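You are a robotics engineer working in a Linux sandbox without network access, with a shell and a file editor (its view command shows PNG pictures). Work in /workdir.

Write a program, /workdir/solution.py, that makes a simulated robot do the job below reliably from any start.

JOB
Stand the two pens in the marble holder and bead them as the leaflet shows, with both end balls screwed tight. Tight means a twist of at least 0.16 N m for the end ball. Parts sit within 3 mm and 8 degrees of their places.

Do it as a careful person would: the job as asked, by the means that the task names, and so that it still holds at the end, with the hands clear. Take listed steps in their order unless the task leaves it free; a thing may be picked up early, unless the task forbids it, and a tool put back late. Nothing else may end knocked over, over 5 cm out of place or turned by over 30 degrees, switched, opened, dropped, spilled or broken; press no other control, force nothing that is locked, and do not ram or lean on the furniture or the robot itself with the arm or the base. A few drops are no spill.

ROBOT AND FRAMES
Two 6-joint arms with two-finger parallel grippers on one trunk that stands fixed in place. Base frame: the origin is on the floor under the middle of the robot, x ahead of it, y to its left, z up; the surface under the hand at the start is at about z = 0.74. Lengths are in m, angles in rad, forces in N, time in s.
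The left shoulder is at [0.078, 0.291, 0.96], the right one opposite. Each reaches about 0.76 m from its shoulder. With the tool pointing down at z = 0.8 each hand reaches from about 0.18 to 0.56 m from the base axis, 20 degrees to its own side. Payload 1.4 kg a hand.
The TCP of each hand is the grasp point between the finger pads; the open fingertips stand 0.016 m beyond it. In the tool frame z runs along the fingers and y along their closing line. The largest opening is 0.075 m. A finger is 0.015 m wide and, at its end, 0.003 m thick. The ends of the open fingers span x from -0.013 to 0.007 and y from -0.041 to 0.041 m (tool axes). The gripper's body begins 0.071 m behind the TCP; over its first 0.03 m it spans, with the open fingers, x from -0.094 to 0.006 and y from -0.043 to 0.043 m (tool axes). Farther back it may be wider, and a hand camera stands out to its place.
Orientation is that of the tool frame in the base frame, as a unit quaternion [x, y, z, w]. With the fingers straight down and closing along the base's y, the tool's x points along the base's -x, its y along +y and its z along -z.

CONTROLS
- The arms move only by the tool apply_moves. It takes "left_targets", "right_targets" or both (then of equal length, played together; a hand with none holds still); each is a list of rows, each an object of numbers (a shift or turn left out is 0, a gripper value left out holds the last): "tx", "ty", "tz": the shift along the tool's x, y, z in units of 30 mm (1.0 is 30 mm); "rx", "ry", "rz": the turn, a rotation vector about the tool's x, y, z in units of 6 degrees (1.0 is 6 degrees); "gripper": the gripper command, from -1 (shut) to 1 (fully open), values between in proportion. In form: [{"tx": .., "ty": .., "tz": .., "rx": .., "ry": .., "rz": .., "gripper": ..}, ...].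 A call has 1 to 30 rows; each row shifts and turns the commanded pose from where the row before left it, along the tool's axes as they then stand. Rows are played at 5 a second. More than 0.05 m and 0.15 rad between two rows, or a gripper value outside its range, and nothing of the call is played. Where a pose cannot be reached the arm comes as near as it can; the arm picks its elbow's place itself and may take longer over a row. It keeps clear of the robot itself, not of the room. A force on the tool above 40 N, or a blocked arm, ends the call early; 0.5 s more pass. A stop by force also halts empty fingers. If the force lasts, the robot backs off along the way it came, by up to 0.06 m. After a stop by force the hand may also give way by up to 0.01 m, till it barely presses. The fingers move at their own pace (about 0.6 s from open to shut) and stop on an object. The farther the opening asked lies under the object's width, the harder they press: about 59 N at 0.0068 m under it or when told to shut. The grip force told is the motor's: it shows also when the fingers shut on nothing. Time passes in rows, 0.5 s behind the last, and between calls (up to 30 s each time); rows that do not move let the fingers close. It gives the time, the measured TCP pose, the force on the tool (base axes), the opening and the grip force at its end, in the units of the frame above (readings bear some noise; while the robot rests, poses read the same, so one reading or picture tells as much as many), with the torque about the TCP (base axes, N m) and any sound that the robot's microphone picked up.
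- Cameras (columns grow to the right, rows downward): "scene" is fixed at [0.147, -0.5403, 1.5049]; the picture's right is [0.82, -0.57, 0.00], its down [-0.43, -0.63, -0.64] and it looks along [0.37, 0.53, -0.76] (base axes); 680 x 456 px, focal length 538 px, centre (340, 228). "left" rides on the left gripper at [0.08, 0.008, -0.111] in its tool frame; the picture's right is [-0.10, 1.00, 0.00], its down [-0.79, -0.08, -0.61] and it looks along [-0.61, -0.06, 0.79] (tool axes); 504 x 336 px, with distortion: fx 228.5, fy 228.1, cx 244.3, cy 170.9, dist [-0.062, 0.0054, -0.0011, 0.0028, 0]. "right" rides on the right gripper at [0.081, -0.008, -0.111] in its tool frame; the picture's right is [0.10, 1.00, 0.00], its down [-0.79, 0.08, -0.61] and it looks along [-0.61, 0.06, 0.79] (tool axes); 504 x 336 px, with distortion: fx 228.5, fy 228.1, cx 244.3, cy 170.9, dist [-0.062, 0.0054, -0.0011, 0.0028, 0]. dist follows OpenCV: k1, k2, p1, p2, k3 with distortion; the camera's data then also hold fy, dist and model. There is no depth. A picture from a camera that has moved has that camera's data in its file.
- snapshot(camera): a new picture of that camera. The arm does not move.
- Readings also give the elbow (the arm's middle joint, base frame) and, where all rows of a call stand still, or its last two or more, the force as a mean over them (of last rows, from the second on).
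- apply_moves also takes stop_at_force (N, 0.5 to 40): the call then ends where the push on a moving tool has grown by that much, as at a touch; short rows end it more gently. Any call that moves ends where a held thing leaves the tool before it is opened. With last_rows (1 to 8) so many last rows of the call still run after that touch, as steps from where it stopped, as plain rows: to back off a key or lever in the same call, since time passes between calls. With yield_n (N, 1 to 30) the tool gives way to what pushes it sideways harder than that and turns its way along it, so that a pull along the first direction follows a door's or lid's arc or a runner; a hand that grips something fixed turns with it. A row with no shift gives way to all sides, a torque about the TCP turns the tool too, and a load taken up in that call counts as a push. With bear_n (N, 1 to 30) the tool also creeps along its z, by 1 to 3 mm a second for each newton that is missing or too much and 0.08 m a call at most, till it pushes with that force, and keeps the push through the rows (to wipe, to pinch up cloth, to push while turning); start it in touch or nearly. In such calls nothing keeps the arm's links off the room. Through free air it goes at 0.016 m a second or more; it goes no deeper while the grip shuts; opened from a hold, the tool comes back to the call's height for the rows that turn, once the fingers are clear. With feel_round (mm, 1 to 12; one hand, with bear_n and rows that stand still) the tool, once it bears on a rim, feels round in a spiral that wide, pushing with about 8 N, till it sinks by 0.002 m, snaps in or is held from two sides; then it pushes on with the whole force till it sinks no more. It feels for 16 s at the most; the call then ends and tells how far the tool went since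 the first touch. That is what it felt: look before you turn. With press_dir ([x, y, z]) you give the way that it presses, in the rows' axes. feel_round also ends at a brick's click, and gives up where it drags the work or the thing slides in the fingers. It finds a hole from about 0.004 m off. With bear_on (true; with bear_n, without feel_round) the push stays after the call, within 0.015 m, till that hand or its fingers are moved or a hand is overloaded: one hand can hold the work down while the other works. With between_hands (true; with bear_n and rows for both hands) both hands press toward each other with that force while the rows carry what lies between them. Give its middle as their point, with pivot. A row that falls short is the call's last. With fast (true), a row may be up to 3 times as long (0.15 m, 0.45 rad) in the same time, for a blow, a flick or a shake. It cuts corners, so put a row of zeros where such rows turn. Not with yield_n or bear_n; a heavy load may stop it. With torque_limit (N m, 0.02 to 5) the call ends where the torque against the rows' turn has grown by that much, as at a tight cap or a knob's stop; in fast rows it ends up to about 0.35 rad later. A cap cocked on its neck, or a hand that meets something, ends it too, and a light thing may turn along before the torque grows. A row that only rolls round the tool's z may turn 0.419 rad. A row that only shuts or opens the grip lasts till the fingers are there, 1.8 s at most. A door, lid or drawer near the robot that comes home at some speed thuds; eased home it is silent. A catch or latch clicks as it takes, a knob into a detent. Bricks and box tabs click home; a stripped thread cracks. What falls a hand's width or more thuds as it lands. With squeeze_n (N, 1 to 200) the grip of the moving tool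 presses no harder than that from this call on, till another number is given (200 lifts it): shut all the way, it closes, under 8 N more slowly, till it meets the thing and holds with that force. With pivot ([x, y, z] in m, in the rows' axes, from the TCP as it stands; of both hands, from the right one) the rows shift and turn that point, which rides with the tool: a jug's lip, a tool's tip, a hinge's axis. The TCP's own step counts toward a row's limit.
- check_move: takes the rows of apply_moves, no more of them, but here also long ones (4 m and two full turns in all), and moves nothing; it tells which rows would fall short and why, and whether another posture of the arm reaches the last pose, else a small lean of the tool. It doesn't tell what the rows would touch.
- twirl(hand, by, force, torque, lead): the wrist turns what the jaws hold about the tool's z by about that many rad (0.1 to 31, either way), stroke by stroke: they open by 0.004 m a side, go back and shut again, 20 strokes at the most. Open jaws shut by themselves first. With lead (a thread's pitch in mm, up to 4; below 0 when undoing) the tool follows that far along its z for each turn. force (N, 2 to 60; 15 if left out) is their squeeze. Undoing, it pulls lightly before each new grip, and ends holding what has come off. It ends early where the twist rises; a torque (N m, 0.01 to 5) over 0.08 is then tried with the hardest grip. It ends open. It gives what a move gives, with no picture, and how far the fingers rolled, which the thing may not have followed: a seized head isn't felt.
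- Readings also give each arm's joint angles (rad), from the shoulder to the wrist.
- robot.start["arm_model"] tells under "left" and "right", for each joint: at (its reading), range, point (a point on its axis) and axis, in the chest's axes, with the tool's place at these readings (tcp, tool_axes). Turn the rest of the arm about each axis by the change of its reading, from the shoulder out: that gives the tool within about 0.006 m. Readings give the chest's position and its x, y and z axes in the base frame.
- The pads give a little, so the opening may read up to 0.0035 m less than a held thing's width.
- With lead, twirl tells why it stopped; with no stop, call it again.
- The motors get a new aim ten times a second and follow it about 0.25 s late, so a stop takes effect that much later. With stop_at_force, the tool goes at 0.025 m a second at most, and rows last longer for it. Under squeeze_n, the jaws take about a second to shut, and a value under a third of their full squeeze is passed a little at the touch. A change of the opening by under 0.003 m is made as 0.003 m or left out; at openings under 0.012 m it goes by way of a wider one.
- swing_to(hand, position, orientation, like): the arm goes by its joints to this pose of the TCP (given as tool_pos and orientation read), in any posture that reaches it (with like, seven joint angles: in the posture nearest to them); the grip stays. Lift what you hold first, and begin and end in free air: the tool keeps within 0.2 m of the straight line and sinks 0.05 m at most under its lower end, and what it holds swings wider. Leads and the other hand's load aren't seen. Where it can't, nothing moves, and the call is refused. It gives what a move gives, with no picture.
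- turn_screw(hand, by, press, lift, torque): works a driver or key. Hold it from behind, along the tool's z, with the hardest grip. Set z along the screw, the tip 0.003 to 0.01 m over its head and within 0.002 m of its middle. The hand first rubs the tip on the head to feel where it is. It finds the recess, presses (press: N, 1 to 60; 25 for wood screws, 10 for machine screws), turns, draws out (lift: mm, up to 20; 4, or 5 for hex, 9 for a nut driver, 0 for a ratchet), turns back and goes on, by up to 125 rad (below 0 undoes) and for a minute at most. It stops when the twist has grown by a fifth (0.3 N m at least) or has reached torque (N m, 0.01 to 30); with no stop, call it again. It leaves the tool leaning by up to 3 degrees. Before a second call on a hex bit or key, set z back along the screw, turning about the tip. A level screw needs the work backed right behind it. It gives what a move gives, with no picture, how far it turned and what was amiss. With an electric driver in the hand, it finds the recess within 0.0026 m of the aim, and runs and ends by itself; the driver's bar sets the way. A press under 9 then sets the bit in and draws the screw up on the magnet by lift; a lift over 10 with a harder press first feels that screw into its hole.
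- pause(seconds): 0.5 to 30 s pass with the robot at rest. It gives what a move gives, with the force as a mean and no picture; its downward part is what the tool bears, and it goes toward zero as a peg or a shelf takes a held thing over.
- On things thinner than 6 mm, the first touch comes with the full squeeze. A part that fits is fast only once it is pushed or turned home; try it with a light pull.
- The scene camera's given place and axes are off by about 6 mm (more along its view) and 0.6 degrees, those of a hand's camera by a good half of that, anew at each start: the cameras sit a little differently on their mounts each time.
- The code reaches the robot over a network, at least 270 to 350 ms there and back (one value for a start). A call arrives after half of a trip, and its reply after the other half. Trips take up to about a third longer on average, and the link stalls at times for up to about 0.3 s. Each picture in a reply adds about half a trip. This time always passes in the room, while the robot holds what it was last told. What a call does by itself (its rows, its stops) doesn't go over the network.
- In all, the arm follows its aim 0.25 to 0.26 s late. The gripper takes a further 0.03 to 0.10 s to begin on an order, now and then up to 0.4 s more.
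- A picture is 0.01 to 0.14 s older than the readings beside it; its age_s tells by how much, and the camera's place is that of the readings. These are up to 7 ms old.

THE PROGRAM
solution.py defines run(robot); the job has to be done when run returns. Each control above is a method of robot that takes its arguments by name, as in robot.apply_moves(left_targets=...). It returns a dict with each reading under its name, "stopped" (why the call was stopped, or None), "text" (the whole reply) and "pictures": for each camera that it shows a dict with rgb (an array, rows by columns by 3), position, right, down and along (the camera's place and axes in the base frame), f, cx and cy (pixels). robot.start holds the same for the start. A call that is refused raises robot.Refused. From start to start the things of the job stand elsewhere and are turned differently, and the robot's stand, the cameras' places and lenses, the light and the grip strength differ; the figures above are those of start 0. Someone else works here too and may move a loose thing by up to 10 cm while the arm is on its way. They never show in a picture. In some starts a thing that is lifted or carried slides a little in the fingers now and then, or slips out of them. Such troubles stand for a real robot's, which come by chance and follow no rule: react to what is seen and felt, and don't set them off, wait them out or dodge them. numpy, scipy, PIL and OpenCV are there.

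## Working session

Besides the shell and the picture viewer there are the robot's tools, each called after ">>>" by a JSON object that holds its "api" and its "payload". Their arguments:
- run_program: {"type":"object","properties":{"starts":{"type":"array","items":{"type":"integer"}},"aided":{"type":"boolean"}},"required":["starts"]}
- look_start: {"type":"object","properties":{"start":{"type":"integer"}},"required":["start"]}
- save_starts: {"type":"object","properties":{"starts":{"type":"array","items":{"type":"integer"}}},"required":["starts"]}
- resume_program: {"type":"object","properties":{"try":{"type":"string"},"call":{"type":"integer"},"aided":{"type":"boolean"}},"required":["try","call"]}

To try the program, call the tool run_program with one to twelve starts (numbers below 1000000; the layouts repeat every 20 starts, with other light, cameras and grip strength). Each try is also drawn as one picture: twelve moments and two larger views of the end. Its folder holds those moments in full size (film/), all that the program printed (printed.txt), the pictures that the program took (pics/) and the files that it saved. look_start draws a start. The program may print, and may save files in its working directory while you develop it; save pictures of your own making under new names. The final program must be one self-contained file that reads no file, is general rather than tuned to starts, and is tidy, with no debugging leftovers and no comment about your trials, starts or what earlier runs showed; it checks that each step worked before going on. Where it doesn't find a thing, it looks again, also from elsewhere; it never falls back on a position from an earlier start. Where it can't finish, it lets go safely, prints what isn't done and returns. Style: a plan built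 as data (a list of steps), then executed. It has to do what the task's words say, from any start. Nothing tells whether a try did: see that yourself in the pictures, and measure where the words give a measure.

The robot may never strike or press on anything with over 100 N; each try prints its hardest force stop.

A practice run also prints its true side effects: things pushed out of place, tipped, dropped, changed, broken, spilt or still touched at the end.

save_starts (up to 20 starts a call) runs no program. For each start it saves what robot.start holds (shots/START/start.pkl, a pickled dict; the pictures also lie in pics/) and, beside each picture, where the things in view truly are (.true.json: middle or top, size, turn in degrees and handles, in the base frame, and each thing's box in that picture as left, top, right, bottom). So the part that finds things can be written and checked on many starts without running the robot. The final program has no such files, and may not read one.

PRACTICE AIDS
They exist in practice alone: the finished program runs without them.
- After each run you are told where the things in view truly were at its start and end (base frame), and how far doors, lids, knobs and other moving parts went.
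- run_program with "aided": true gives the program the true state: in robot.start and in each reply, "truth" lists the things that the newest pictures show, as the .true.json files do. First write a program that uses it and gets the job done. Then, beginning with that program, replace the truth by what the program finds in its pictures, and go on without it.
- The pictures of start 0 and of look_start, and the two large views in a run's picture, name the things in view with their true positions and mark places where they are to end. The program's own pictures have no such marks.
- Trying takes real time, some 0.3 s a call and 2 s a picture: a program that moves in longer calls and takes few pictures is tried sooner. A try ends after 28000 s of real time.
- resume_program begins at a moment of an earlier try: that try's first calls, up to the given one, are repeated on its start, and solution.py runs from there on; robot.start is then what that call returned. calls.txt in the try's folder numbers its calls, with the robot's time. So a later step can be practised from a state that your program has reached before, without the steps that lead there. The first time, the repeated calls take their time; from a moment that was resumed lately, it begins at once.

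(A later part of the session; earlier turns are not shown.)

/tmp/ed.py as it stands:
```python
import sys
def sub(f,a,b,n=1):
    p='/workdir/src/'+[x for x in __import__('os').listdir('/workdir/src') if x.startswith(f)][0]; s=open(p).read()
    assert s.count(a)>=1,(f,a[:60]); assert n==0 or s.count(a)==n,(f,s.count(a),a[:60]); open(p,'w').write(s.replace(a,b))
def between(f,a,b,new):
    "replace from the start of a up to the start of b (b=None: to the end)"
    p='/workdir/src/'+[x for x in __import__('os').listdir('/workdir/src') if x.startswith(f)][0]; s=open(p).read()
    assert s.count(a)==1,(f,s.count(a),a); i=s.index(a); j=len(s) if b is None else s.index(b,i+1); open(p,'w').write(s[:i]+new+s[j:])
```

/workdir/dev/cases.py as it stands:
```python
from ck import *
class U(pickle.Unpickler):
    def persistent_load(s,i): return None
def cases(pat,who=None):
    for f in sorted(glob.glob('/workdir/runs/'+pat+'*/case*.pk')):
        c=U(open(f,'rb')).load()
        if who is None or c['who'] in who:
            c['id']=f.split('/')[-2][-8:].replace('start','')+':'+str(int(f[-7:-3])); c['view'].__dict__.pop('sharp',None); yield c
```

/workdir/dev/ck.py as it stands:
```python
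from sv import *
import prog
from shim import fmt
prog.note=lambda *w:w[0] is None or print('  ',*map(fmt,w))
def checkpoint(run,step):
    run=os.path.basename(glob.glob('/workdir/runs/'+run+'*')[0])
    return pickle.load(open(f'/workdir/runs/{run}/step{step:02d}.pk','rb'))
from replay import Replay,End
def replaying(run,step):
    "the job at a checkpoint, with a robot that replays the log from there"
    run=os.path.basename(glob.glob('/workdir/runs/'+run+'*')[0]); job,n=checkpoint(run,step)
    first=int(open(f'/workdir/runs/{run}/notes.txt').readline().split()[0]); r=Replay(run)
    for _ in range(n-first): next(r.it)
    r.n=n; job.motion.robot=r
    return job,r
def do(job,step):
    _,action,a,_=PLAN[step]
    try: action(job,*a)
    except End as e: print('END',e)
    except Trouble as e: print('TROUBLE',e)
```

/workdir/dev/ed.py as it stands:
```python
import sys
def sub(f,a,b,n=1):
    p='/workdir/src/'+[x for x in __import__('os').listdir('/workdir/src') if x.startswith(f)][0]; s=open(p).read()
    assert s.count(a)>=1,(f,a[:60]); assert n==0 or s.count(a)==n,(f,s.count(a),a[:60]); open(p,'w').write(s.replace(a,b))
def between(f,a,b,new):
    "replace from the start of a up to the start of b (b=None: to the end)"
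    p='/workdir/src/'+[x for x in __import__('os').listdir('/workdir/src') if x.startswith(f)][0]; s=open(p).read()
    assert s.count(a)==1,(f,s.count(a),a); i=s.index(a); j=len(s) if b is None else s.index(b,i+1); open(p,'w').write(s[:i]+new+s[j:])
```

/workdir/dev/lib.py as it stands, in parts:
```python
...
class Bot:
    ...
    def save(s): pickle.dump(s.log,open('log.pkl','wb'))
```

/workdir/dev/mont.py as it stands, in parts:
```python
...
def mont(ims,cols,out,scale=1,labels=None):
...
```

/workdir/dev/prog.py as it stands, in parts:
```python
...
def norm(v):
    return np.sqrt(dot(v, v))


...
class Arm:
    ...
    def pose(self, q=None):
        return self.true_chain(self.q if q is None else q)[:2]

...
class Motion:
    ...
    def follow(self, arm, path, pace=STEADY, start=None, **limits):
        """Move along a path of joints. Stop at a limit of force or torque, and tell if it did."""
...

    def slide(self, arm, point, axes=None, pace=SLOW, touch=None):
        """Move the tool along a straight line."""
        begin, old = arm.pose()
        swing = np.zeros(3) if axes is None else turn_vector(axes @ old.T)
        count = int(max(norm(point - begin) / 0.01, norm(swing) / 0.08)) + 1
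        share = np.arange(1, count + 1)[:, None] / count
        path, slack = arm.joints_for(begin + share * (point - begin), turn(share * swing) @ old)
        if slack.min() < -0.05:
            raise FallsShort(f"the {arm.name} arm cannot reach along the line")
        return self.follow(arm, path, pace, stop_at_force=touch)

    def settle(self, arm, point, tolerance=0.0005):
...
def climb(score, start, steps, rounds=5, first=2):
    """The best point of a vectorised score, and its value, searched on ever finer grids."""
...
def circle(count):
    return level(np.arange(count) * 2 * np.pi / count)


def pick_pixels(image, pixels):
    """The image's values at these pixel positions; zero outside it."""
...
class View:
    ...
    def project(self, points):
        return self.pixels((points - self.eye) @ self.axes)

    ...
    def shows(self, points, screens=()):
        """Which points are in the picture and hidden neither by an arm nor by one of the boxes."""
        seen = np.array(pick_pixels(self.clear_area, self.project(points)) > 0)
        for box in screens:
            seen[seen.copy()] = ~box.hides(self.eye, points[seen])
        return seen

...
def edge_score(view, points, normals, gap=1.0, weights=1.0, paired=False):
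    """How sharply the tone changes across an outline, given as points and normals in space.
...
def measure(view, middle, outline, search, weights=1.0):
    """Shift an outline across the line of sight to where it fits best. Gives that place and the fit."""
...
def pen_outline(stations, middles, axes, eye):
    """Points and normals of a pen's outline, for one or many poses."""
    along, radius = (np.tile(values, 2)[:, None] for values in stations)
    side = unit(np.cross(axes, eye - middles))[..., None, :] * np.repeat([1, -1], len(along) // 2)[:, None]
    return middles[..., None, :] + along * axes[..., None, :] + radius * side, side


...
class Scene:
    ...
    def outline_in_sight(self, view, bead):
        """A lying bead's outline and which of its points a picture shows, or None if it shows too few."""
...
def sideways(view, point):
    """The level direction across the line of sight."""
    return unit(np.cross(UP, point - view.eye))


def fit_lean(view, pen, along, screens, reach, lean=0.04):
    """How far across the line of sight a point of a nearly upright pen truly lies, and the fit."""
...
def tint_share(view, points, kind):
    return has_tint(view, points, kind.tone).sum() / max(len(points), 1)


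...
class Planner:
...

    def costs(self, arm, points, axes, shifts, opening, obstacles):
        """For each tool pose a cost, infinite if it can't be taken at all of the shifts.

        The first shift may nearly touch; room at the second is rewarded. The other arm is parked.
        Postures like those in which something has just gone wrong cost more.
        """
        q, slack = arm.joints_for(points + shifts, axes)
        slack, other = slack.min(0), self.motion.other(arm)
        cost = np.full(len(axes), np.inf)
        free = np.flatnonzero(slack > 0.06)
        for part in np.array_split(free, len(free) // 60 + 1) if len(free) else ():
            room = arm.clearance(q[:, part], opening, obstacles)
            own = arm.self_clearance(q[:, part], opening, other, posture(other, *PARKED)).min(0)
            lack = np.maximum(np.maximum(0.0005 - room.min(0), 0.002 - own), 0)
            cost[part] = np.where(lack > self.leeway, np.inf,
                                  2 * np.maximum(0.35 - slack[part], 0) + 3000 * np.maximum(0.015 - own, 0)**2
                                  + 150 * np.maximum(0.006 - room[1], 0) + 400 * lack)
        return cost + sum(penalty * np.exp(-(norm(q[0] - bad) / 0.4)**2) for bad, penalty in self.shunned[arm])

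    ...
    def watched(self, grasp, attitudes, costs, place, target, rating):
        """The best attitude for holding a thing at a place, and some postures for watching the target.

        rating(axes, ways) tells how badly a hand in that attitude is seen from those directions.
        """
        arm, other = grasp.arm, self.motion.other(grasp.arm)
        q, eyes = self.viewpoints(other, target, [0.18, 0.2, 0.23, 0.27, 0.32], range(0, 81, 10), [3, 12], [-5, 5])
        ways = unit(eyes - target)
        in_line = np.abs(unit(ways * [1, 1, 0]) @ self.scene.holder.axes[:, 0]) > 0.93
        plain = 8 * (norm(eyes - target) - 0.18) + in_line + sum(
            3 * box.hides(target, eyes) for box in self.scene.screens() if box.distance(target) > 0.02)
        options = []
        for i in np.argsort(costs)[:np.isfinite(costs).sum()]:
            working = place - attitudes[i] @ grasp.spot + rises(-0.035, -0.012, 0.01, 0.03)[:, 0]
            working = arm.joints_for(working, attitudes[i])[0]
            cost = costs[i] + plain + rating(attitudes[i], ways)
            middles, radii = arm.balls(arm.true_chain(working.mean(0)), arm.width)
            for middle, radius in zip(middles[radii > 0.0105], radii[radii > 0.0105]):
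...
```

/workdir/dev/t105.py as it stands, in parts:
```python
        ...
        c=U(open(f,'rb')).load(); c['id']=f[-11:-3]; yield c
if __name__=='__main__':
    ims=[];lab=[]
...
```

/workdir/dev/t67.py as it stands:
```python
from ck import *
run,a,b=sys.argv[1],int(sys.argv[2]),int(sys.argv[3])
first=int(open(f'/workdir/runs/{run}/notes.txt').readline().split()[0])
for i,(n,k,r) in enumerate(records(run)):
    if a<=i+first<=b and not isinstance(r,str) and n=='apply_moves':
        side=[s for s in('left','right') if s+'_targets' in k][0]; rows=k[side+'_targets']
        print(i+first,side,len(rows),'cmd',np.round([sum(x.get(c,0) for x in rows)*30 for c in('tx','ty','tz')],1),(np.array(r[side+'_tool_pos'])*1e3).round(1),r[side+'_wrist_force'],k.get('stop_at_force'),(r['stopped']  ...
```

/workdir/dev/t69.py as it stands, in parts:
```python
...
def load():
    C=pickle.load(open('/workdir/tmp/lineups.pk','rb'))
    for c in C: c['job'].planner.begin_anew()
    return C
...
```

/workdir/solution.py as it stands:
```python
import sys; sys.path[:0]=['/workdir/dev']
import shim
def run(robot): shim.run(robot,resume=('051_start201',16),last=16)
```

```bash
cd /workdir/dev; cat > t114.py <<'E'
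from cases import *
prog.note=lambda *w:None
def new_fit(view,pen,along,screens,reach,lean=.04,W=2.,K=.1):
    stations, side, count = pen.stations(), sideways(view, pen.middle), int(reach / 0.0006)
    points, normals = pen_outline(stations, pen.middle, pen.axis, view.eye)
    levers = np.tile([np.ones_like(stations[0]), stations[0] - along], 2)
    seen=view.shows(points,screens); n=len(stations[0])
    if seen.mean()<.2: return 0.,0.,0.
    thin=(stations[1]<.002)&seen[:n]&seen[n:]
    line=pen.at(stations[0][thin,None]); pix=PIXEL*norm(line-view.eye)[:,None]
    offs=np.stack([-ROD_RADIUS-2*pix,ROD_RADIUS+2*pix,-.7*ROD_RADIUS+0*pix,0*pix,.7*ROD_RADIUS+0*pix])*normals[0]
    w=np.exp(-np.abs(stations[0][thin]-along)/.02); w=w/(w.sum()+2)
    def score(ch,gap):
        e=edge_score(view,points+(ch@levers)[...,None]*side,normals,gap,seen,True)/seen.mean()
        T=pick_pixels(view.sharp,view.project(line+offs[:,None]+(ch@levers[:,:n][:,thin])[...,None]*side))
        d=np.maximum(np.minimum(norm(T[2:]-T[0]),norm(T[2:]-T[1])).mean(0)-.5*norm(T[0]-T[1]),0)
        return e+(d/(d+K))@w*W/2
    best=np.zeros(2); steps=[.0006,lean/count]
    for gap,scale,r in((1.5,1,count),(1.,.3,2)): best,fit=climb(lambda c:score(c,gap),best,np.multiply(steps,scale),2,r)
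    return best[0],fit,best[1]
if __name__=='__main__':
    k=sys.argv[1]; R=pickle.load(open(f'/workdir/tmp/rods{k}.pk','rb')); out=[]
    for c in R:
        v=c['view']; a=(v,c['pen'],c['along'],c['screens'],.009)
        out.append((*fit_lean(*a),*new_fit(*a))); v.__dict__.pop('sharp',None)
    out=np.array(out); np.save(f'/workdir/tmp/rodfit{k}.npy',out); d=np.abs(out[:,0]-out[:,2])*1e3; own=np.array([c['own'] for c in R])
    for m in(own,~own): print(m.sum(),np.percentile(d[m],[50,90,97]),(d[m]>1).sum())
E
python3 t114.py 0 & sleep 3; python3 t114.py 1; wait
cat > t115.py <<'E'
from t114 import *
L=[]
for k in '01':
    R=pickle.load(open(f'/workdir/tmp/rods{k}.pk','rb')); out=np.load(f'/workdir/tmp/rodfit{k}.npy'); d=np.abs(out[:,0]-out[:,2])*1e3
    L+=[(d[i],R[i],out[i]) for i in np.flatnonzero(d>float(sys.argv[1]))]; del R
L.sort(key=lambda x:-x[0]); ims=[];lab=[]; seen={}
for d,c,o in L:
    key=(c['id'].split(':')[0],int(c['id'].split(':')[1])//100,c['own'],c['who']); seen[key]=seen.get(key,0)+1
    if seen[key]>2: continue
    v,pen,al=c['view'],c['pen'],c['along']; x,y=v.project(pen.at(al-.012)); K=200/56; M=np.array([[-K,0,100+K*x],[0,-K,125+K*y]],float)
    im=cv2.warpAffine(np.ascontiguousarray(v.rgb[...,::-1]),M,(200,250),flags=cv2.INTER_CUBIC)
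    for s,col in((o[0],(0,0,255)),(o[2],(0,255,0))):
        for p in v.project(pen.at(al-np.array([[0],[.004],[.008]]))+s*sideways(v,pen.middle)): cv2.circle(im,(M@np.r_[p,1]).round().astype(int),2,col,-1)
    ims.append(im); lab.append(f"{c['id']} {c['who'][0]} {d:.1f}")
print(len(L),len(ims)); mont(ims[:32],8,'/workdir/tmp/a.png',1,lab)
E
python3 t115.py 0.9
```

```text
208 [0.14 1.08 2.16] 22
167 [0.21 1.93 3.58] 19
420 [0.19 1.24 3.19] 64
375 [0.18 0.81 1.23] 23
142 100
```

View /workdir/tmp/a.png

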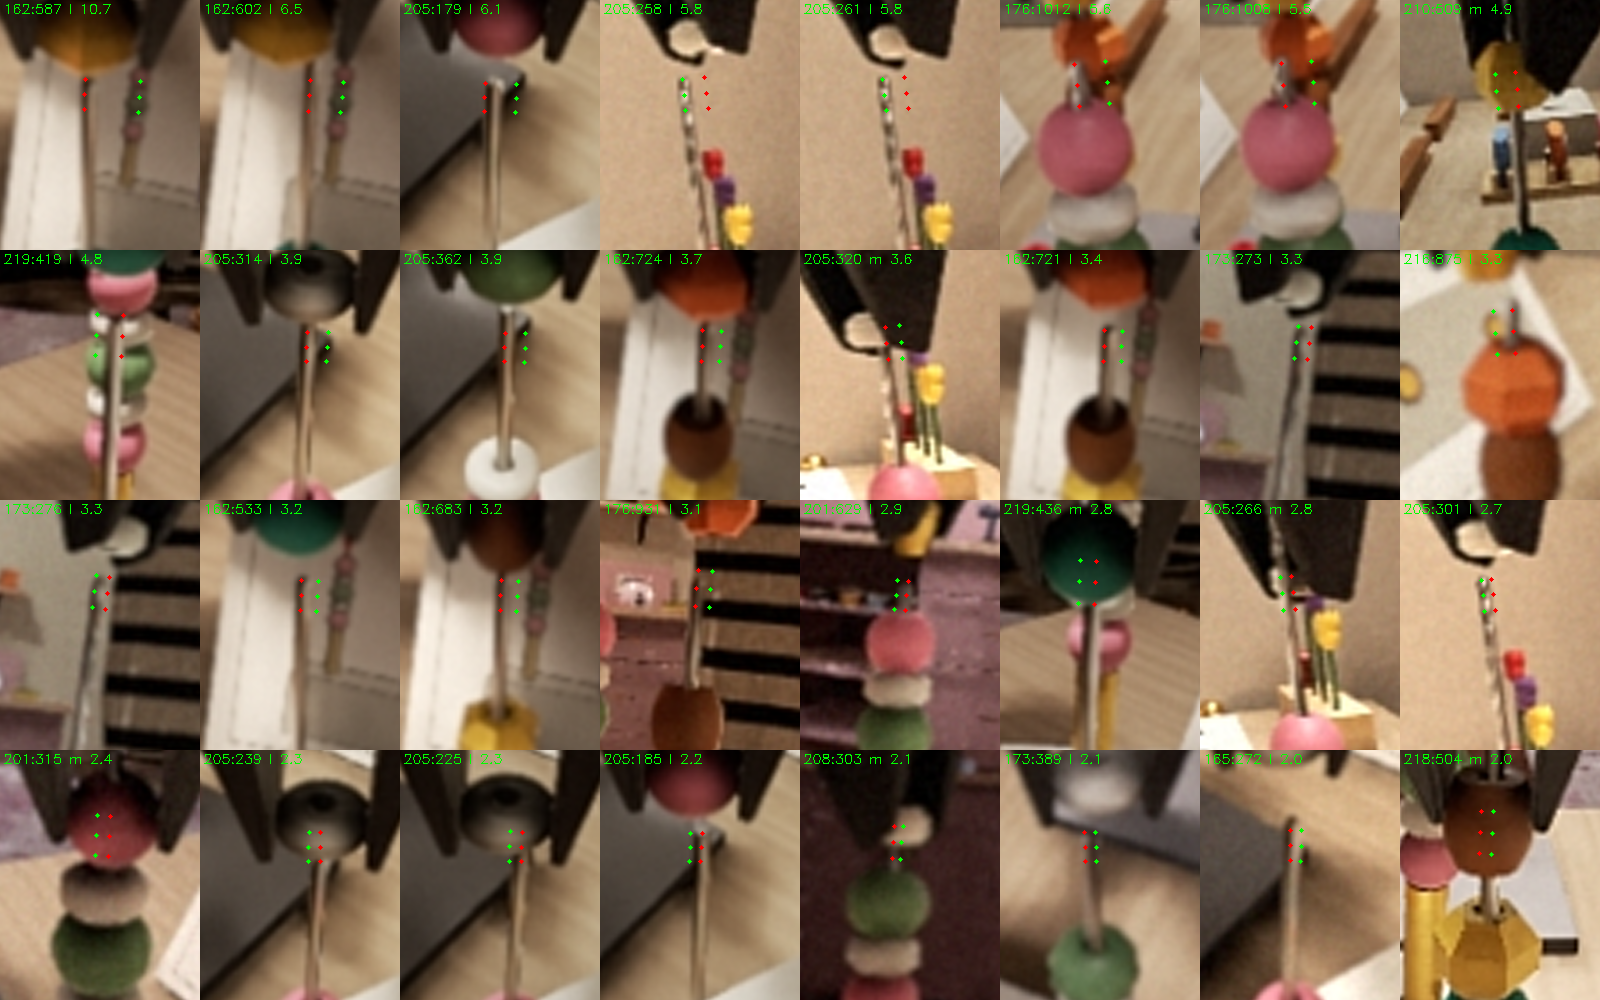

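```bash
cd /workdir/dev; sed -i 's/W=2.,K=.1/W=.5,K=.1/; s#/.02); w=w#/.04); w=w#' t114.py; python3 t114.py 0 & sleep 3; python3 t114.py 1; wait; python3 t115.py 0.8
```

```text
208 [0.04 0.35 0.74] 5
167 [0.07 0.5  2.44] 9
420 [0.06 0.49 1.23] 17
375 [0.07 0.36 0.85] 6
52 44
```

View /workdir/tmp/a.png

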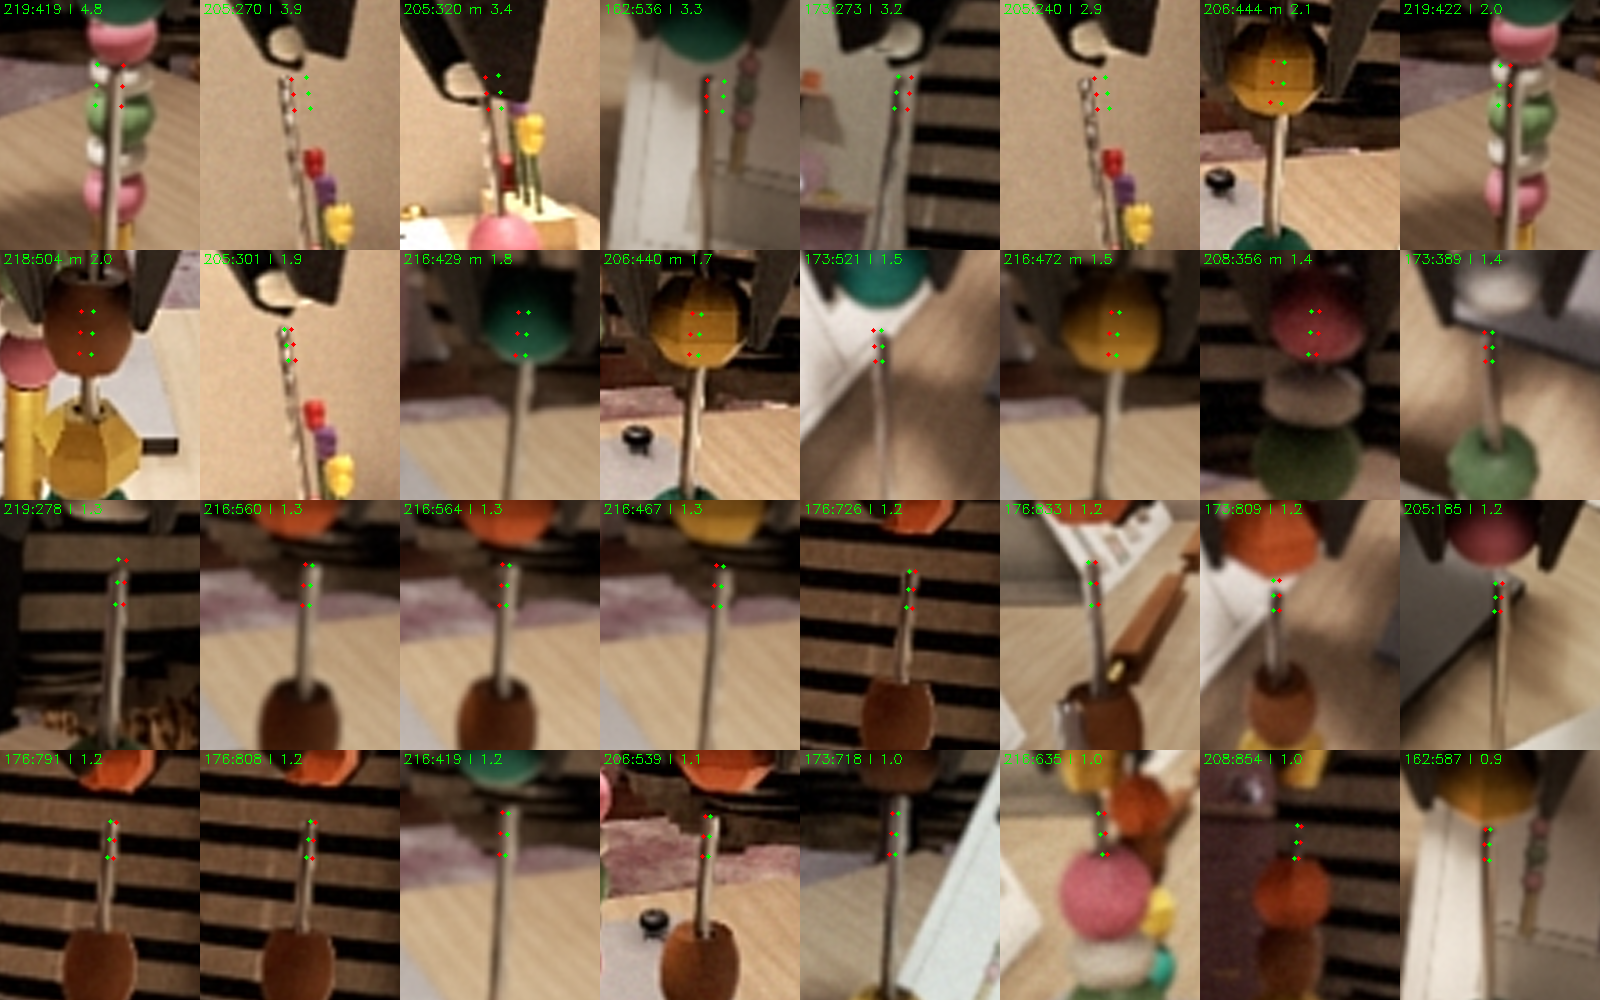

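```bash
cd /workdir/dev; rm ../tmp/rods*.pk; python3 - <<'E'
from ed import *
sub('p5','''        return cost + sum(penalty * np.exp(-(norm(q[0] - bad) / 0.4)**2) for bad, penalty in self.shunned[arm])''',
'''        return cost + self.aversion(arm, q[0])''')
sub('p5','''    def costs(self, arm, points''','''    def aversion(self, arm, q):
        """The extra cost of postures like those in which something has just gone wrong."""
        return sum(penalty * np.exp(-(norm(q - bad) / 0.4)**2) for bad, penalty in self.shunned[arm])

    def costs(self, arm, points''')
sub('p5','''The other arm is parked.
        Postures like those in which something has just gone wrong cost more.
''','''The other arm is parked.
''')
sub('p5','''        plain = 8 * (norm(eyes - target) - 0.18) + in_line + sum(''','''        plain = 8 * (norm(eyes - target) - 0.18) + in_line + self.aversion(other, q) + sum(''')
E
sed -n '/CHECKPOINT 11/,/picked/p' ../runs/051_start205/notes.txt | cut -c1-130; python3 t67.py 051_start205 462 474 | cut -c1-170;  python3 t67.py 051_start205 490 498 | cut -c1-170; sed -n '/CHECKPOINT 7/,/picked/p' ../runs/051_start210/notes.txt | cut -c1-130
```

```text
453 768 CHECKPOINT 11 cpu 51
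453 768 STEP thread gold pink round 4
458 780 examined pink round [0.463 0.253 0.757] [0 0 1] 0.125 2
470 803 stopped stopped in row 2 (right hand): the force on the tool changed by as much as was asked; the commanded pose now lies 
471 804 stopped stopped in row 1 (right hand): the force on the tool changed by as much as was asked; the commanded pose now lies 
472 805 stopped stopped in row 1 (right hand): the force on the tool changed by as much as was asked; the commanded pose now lies 
472 805 PRINT Trouble: the fingers met something on the way down.
472 805 STEP thread gold pink round 4
478 820 track [-2 -1.3 -3.3] 0.465
478 820 hardship 2.05
485 833 examined pink round [0.464 0.254 0.757] [0 0 1] 0.124 3
495 857 stopped stopped in row 3 (right hand): the force on the tool changed by as much as was asked; the commanded pose now lies 
496 858 stopped stopped in row 2 (right hand): the force on the tool changed by as much as was asked; the commanded pose now lies 
497 859 stopped stopped in row 2 (right hand): the force on the tool changed by as much as was asked; the commanded pose now lies 
497 859 PRINT Trouble: the fingers met something on the way down.
497 859 STEP thread gold pink round 4
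503 874 track [0.5 -0.7 -5.8] 0.472
503 874 hardship 2.13
510 887 examined pink round [0.464 0.254 0.757] [0 0 1] 0.131 3
519 910 stopped stopped in row 4 (right hand): the force on the tool changed by as much as was asked; the commanded pose now lies 
523 916 picked pink round right [0.8 -0 13] 16.8
462 right 1 cmd [2.6 4.3 0.7] [464.8 249.3 837.2] [8.2, 10.8, -2.4] 20  [0.94 1.26 0.   0.63 0.36 1.6  0.  ]
464 right 5 cmd [28.5  2.7 22.5] [461.5 250.6 800.4] [0.5, 0.4, 1.4] 20  [0.95 1.3  0.   0.7  0.25 1.6  0.01]
466 right 1 cmd [ 1.2 -0.8  1.2] [462.6 251.1 798. ] [-3.3, -5.4, 0.5] None  [0.95 1.31 0.   0.69 0.25 1.6  0.01]
467 right 1 cmd [ 0.4 -0.5 -0.4] [462.1 249.3 795.5] [3.9, 6.1, -1.2] None  [0.95 1.3  0.   0.71 0.24 1.6  0.01]
468 right 1 cmd [-1.8  0.  -0.5] [463.8 250.4 799.8] [-3.5, -3.0, -0.1] None  [0.94 1.3  0.   0.69 0.26 1.6  0.01]
469 right 1 cmd [1.4 0.5 0.2] [462.2 249.8 797.1] [3.0, 3.2, -1.1] None  [0.95 1.3  0.   0.7  0.25 1.6  0.01]
470 right 4 cmd [16.1  0.4 13.7] [463.3 249.4 795.4] [3.2, 5.5, -0.1] 12 stopped in row 2 (right hand): [0.94 1.3  0.   0.7  0.24 1.6  0.01]
471 right 3 cmd [14.9  1.6 12.5] [462.5 249.8 794.1] [3.3, 4.5, -0.8] 12 stopped in row 1 (right hand): [0.95 1.31 0.   0.7  0.24 1.6  0.01]
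472 right 3 cmd [13.8  0.7 11.8] [463.5 250.8 794.4] [-2.6, -4.1, 0.9] 12 stopped in row 1 (right hand): [0.94 1.31 0.   0.7  0.24 1.6  0.01]
474 right 8 cmd [-46.4  -2.  -37.9] [462.8 248.7 852.7] [1.3, 2.8, -1.6] 20  [0.94 1.23 0.   0.62 0.4  1.6  0.  ]
491 right 6 cmd [30.3  2.2 23.6] [466.1 250.3 797.6] [5.0, 6.0, -0.8] 20  [ 0.91  1.34  0.    0.62  0.3   1.44 -0.13]
493 right 1 cmd [ 0.6  0.5 -0.3] [464.3 248.8 794.6] [8.4, 9.7, -3.8] None  [ 0.91  1.33  0.    0.65  0.29  1.44 -0.13]
494 right 1 cmd [-1.9 -0.2 -0.4] [465.5 250.3 798.4] [-2.3, -3.4, 0.8] None  [ 0.91  1.33  0.    0.63  0.3   1.44 -0.13]
495 right 4 cmd [18.6  1.1 14.2] [465.7 250.2 791.4] [5.4, 6.6, -2.4] 12 stopped in row 3 (right hand): [ 0.91  1.34  0.    0.66  0.26  1.44 -0.13]
496 right 3 cmd [13.1  1.1  9.9] [466.2 250.2 788.5] [2.7, 3.9, -1.1] 12 stopped in row 2 (right hand): [ 0.91  1.34  0.    0.65  0.26  1.44 -0.13]
497 right 3 cmd [11.   1.5  7.9] [465.6 250.9 788.3] [-2.3, -3.9, 0.5] 12 stopped in row 2 (right hand): [ 0.91  1.34  0.    0.65  0.26  1.44 -0.13]
105 220 CHECKPOINT 7 cpu 32
105 220 STEP thread gold pink round 0
112 239 examined pink round [0.175 0.081 0.748] [0 0 1] 0.136 2
119 257 PRINT Trouble: the pink round is no longer where it was.
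119 257 STEP thread gold pink round 0
125 271 track [0.9 -0.1 1.6] 0.435
125 271 hardship 2.1
130 286 examined pink round [0.175 0.081 0.747] [0 0 1] 0.12 2
143 314 picked pink round right [-1 0 10.2] 16.9
```

```bash
cd /workdir/dev; python3 - <<'E'
from ed import *
sub('p1','''        """Move the tool along a straight line."""
''','''        """Move the tool along a straight line. The touch allows for a stretched arm's greater friction."""
''')
sub('p1','''        return self.follow(arm, path, pace, stop_at_force=touch)
''','''        stretch = np.clip(0.7 / (path[-1, 2] - FOREARM_BEND), 1, 1.6)
        return self.follow(arm, path, pace, stop_at_force=float(touch * stretch))
''')
sub('p1','def slide(self, arm, point, axes=None, pace=SLOW, touch=None):','def slide(self, arm, point, axes=None, pace=SLOW, touch=0):')
E
cat > t116.py <<'E'
from cases import *
ims=[];lab=[]; run=sys.argv[1]
for call in map(int,sys.argv[2].split(',')):
    c=U(open(f'/workdir/runs/{run}/case{call:04d}.pk','rb')).load(); job,v=c['job'],c['view']; v.__dict__.pop('sharp',None)
    b=min((b for b in job.scene.beads if b.name==c['step'][1]),key=lambda b:norm(b.middle-v.arm.pose()[0]))
    outline,seen=job.scene.outline_in_sight(v,b) or (None,None)
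    x,y=v.project(b.middle); K=400/80; M=np.array([[-K,0,200+K*x],[0,-K,200+K*y]],float)
    im=cv2.warpAffine(np.ascontiguousarray(v.rgb[...,::-1]),M,(400,400),flags=cv2.INTER_CUBIC)
    if outline:
        found,fit=measure(v,b.middle,outline,.005,seen/seen.mean()); print(call,seen.mean(),fit,tint_share(v,found+.6*outline[0][seen],b.kind),(found-b.middle)*1e3)
        for p in v.project(found+outline[0][seen]): cv2.circle(im,(M@np.r_[p,1]).round().astype(int),1,(0,255,0),-1)
    ims.append(im); lab.append(f'{call}')
mont(ims,4,'/workdir/tmp/a.png',1,lab)
E
ls ../runs/051_start210/case01[1-3]*; python3 t116.py 051_start210 117,119,135,137
```

```text
../runs/051_start210/case0117.pk
../runs/051_start210/case0119.pk
../runs/051_start210/case0135.pk
../runs/051_start210/case0137.pk
117 1.0 0.57079187756413 1.0 [-0.96 -1.23 -0.06]
119 0.71875 0.32145773401096456 0.30434782608695654 [-0.22 -0.34 -0.04]
```

View /workdir/tmp/a.png

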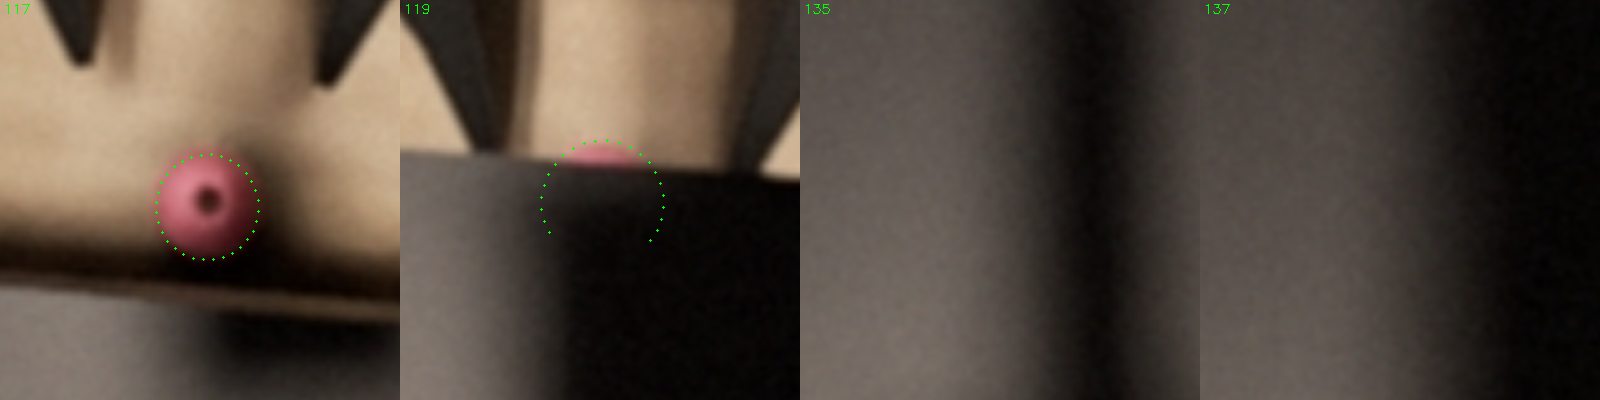

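```bash
cd /workdir; ls; ls src dev | head -150; wc -l src/*; cat dev/final.py; cat dev/go.sh
```

```text
dev
pics
runs
shots
solution.py
src
start0
tmp
dev:
__pycache__
aik.py
build.py
cal0.py
cal_0.pkl
cal_14.pkl
cal_15.pkl
cal_7.pkl
cases.py
choose.py
ck.py
collect.py
data.py
devlog.py
e1.py
e2.py
e3.py
e4.py
e5.py
e6.py
ed.py
fake.py
final.py
fing.py
go.sh
gt.py
hyst.py
last.py
lib.py
mont.py
pics.py
probe.py
probe2.py
probe3.py
probe4.py
prog.py
prog045.py
replay.py
selfc.py
selfc2.py
shim.py
showlog.py
survey0.py
sv.py
sweep.py
t1.py
t10.py
t100.py
t101.py
t102.py
t103.py
t104.py
t105.py
t106.py
t107.py
t108.py
t109.py
t11.py
t110.py
t111.py
t112.py
t113.py
t114.py
t115.py
t116.py
t12.py
t13.py
t14.py
t15.py
t16.py
t17.py
t18.py
t19.py
t2.py
t20.py
t21.py
t22.py
t23.py
t24.py
t25.py
t26.py
t27.py
t28.py
t29.py
t3.py
t30.py
t31.py
t32.py
t33.py
t34.py
t35.py
t36.py
t37.py
t38.py
t39.py
t4.py
t40.py
t41.py
t42.py
t43.py
t44.py
t45.py
t46.py
t47.py
t48.py
t49.py
t5.py
t50.py
t51.py
t52.py
t53.py
t54.py
t55.py
t56.py
t57.py
t58.py
t59.py
t6.py
t60.py
t61.py
t62.py
t63.py
t64.py
t65.py
t66.py
t67.py
t68.py
t69.py
t7.py
t70.py
t71.py
t72.py
t73.py
t74.py
t75.py
t76.py
t77.py
t78.py
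t79.py
t8.py
t80.py
t81.py
t82.py
t83.py
t84.py
t85.py
t86.py
t87.py
t90.py
      0 src/__pycache__
    495 src/p1_core.py
    186 src/p2a_view.py
    128 src/p2b_maps.py
     97 src/p3_calib.py
    663 src/p4_scene.py
    429 src/p5_plan.py
    234 src/p6_look.py
    485 src/p7_hands.py
    210 src/p8_job.py
   2927 total
"builds the self-contained solution.py: the sources without their notes"
import ast,build
src=build.source(); lines=src.split('\n'); drop=set()
for node in ast.walk(ast.parse(src)):
    if isinstance(node,ast.Expr) and isinstance(node.value,ast.Call) and getattr(node.value.func,'id','')=='note': drop|=set(range(node.lineno-1,node.end_lineno))
    if isinstance(node,ast.FunctionDef) and node.name=='note': drop|=set(range(node.lineno-3,node.end_lineno))
out='\n'.join(l for i,l in enumerate(lines) if i not in drop)
tree=ast.parse(out); assert 'note(' not in out.replace('note_mount(','')
# names that are set or imported but never used
used={n.id for n in ast.walk(tree) if isinstance(n,ast.Name) and isinstance(n.ctx,ast.Load)}|{n.attr for n in ast.walk(tree) if isinstance(n,ast.Attribute) and isinstance(n.ctx,ast.Load)}
for n in ast.walk(tree):
    if isinstance(n,(ast.FunctionDef,ast.ClassDef)) and n.name not in used and not n.name.startswith('__') and n.name!='run': print('unused def',n.name)
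    if isinstance(n,ast.alias) and (n.asname or n.name) not in used: print('unused import',n.name)
    if isinstance(n,ast.Attribute) and isinstance(n.ctx,ast.Store) and n.attr not in used: print('unused attr',n.attr)
    if isinstance(n,ast.FunctionDef):
        loads={m.id for m in ast.walk(n) if isinstance(m,ast.Name) and isinstance(m.ctx,ast.Load)}
        for m in ast.walk(n):
            name=m.id if isinstance(m,ast.Name) and isinstance(m.ctx,ast.Store) else m.arg if isinstance(m,ast.arg) else None
            if name and name not in loads and not name.startswith('_') and name!='self': print('unused in',n.name,name)
for n in tree.body:
    for m in ast.walk(n) if isinstance(n,ast.Assign) else ():
        if isinstance(m,ast.Name) and isinstance(m.ctx,ast.Store) and m.id not in used and m.id!='_': print('unused const',m.id)
import builtins
stored={n.id for n in ast.walk(tree) if isinstance(n,ast.Name) and isinstance(n.ctx,ast.Store)}|{n.arg for n in ast.walk(tree) if isinstance(n,ast.arg)}|{n.name for n in ast.walk(tree) if isinstance(n,(ast.FunctionDef,ast.ClassDef,ast.ExceptHandler))}|{n.asname or n.name for n in ast.walk(tree) if isinstance(n,ast.alias)}
print('undefined',{n.id for n in ast.walk(tree) if isinstance(n,ast.Name)}-stored-set(dir(builtins)))
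print('lines',out.count('\n'),'long',[i+1 for i,l in enumerate(out.split('\n')) if len(l)>120])
open('/workdir/solution.py','w').write(out)
#!/bin/bash
# builds the program; go.sh [arguments for shim.run]
cd /workdir/dev; python3 -c "import build; build.module()" || exit 1
cat > /workdir/solution.py <<F
import sys; sys.path[:0]=['/workdir/dev']
import shim
def run(robot): shim.run(robot,$1)
Fwc: src/__pycache__: Is a directory
```

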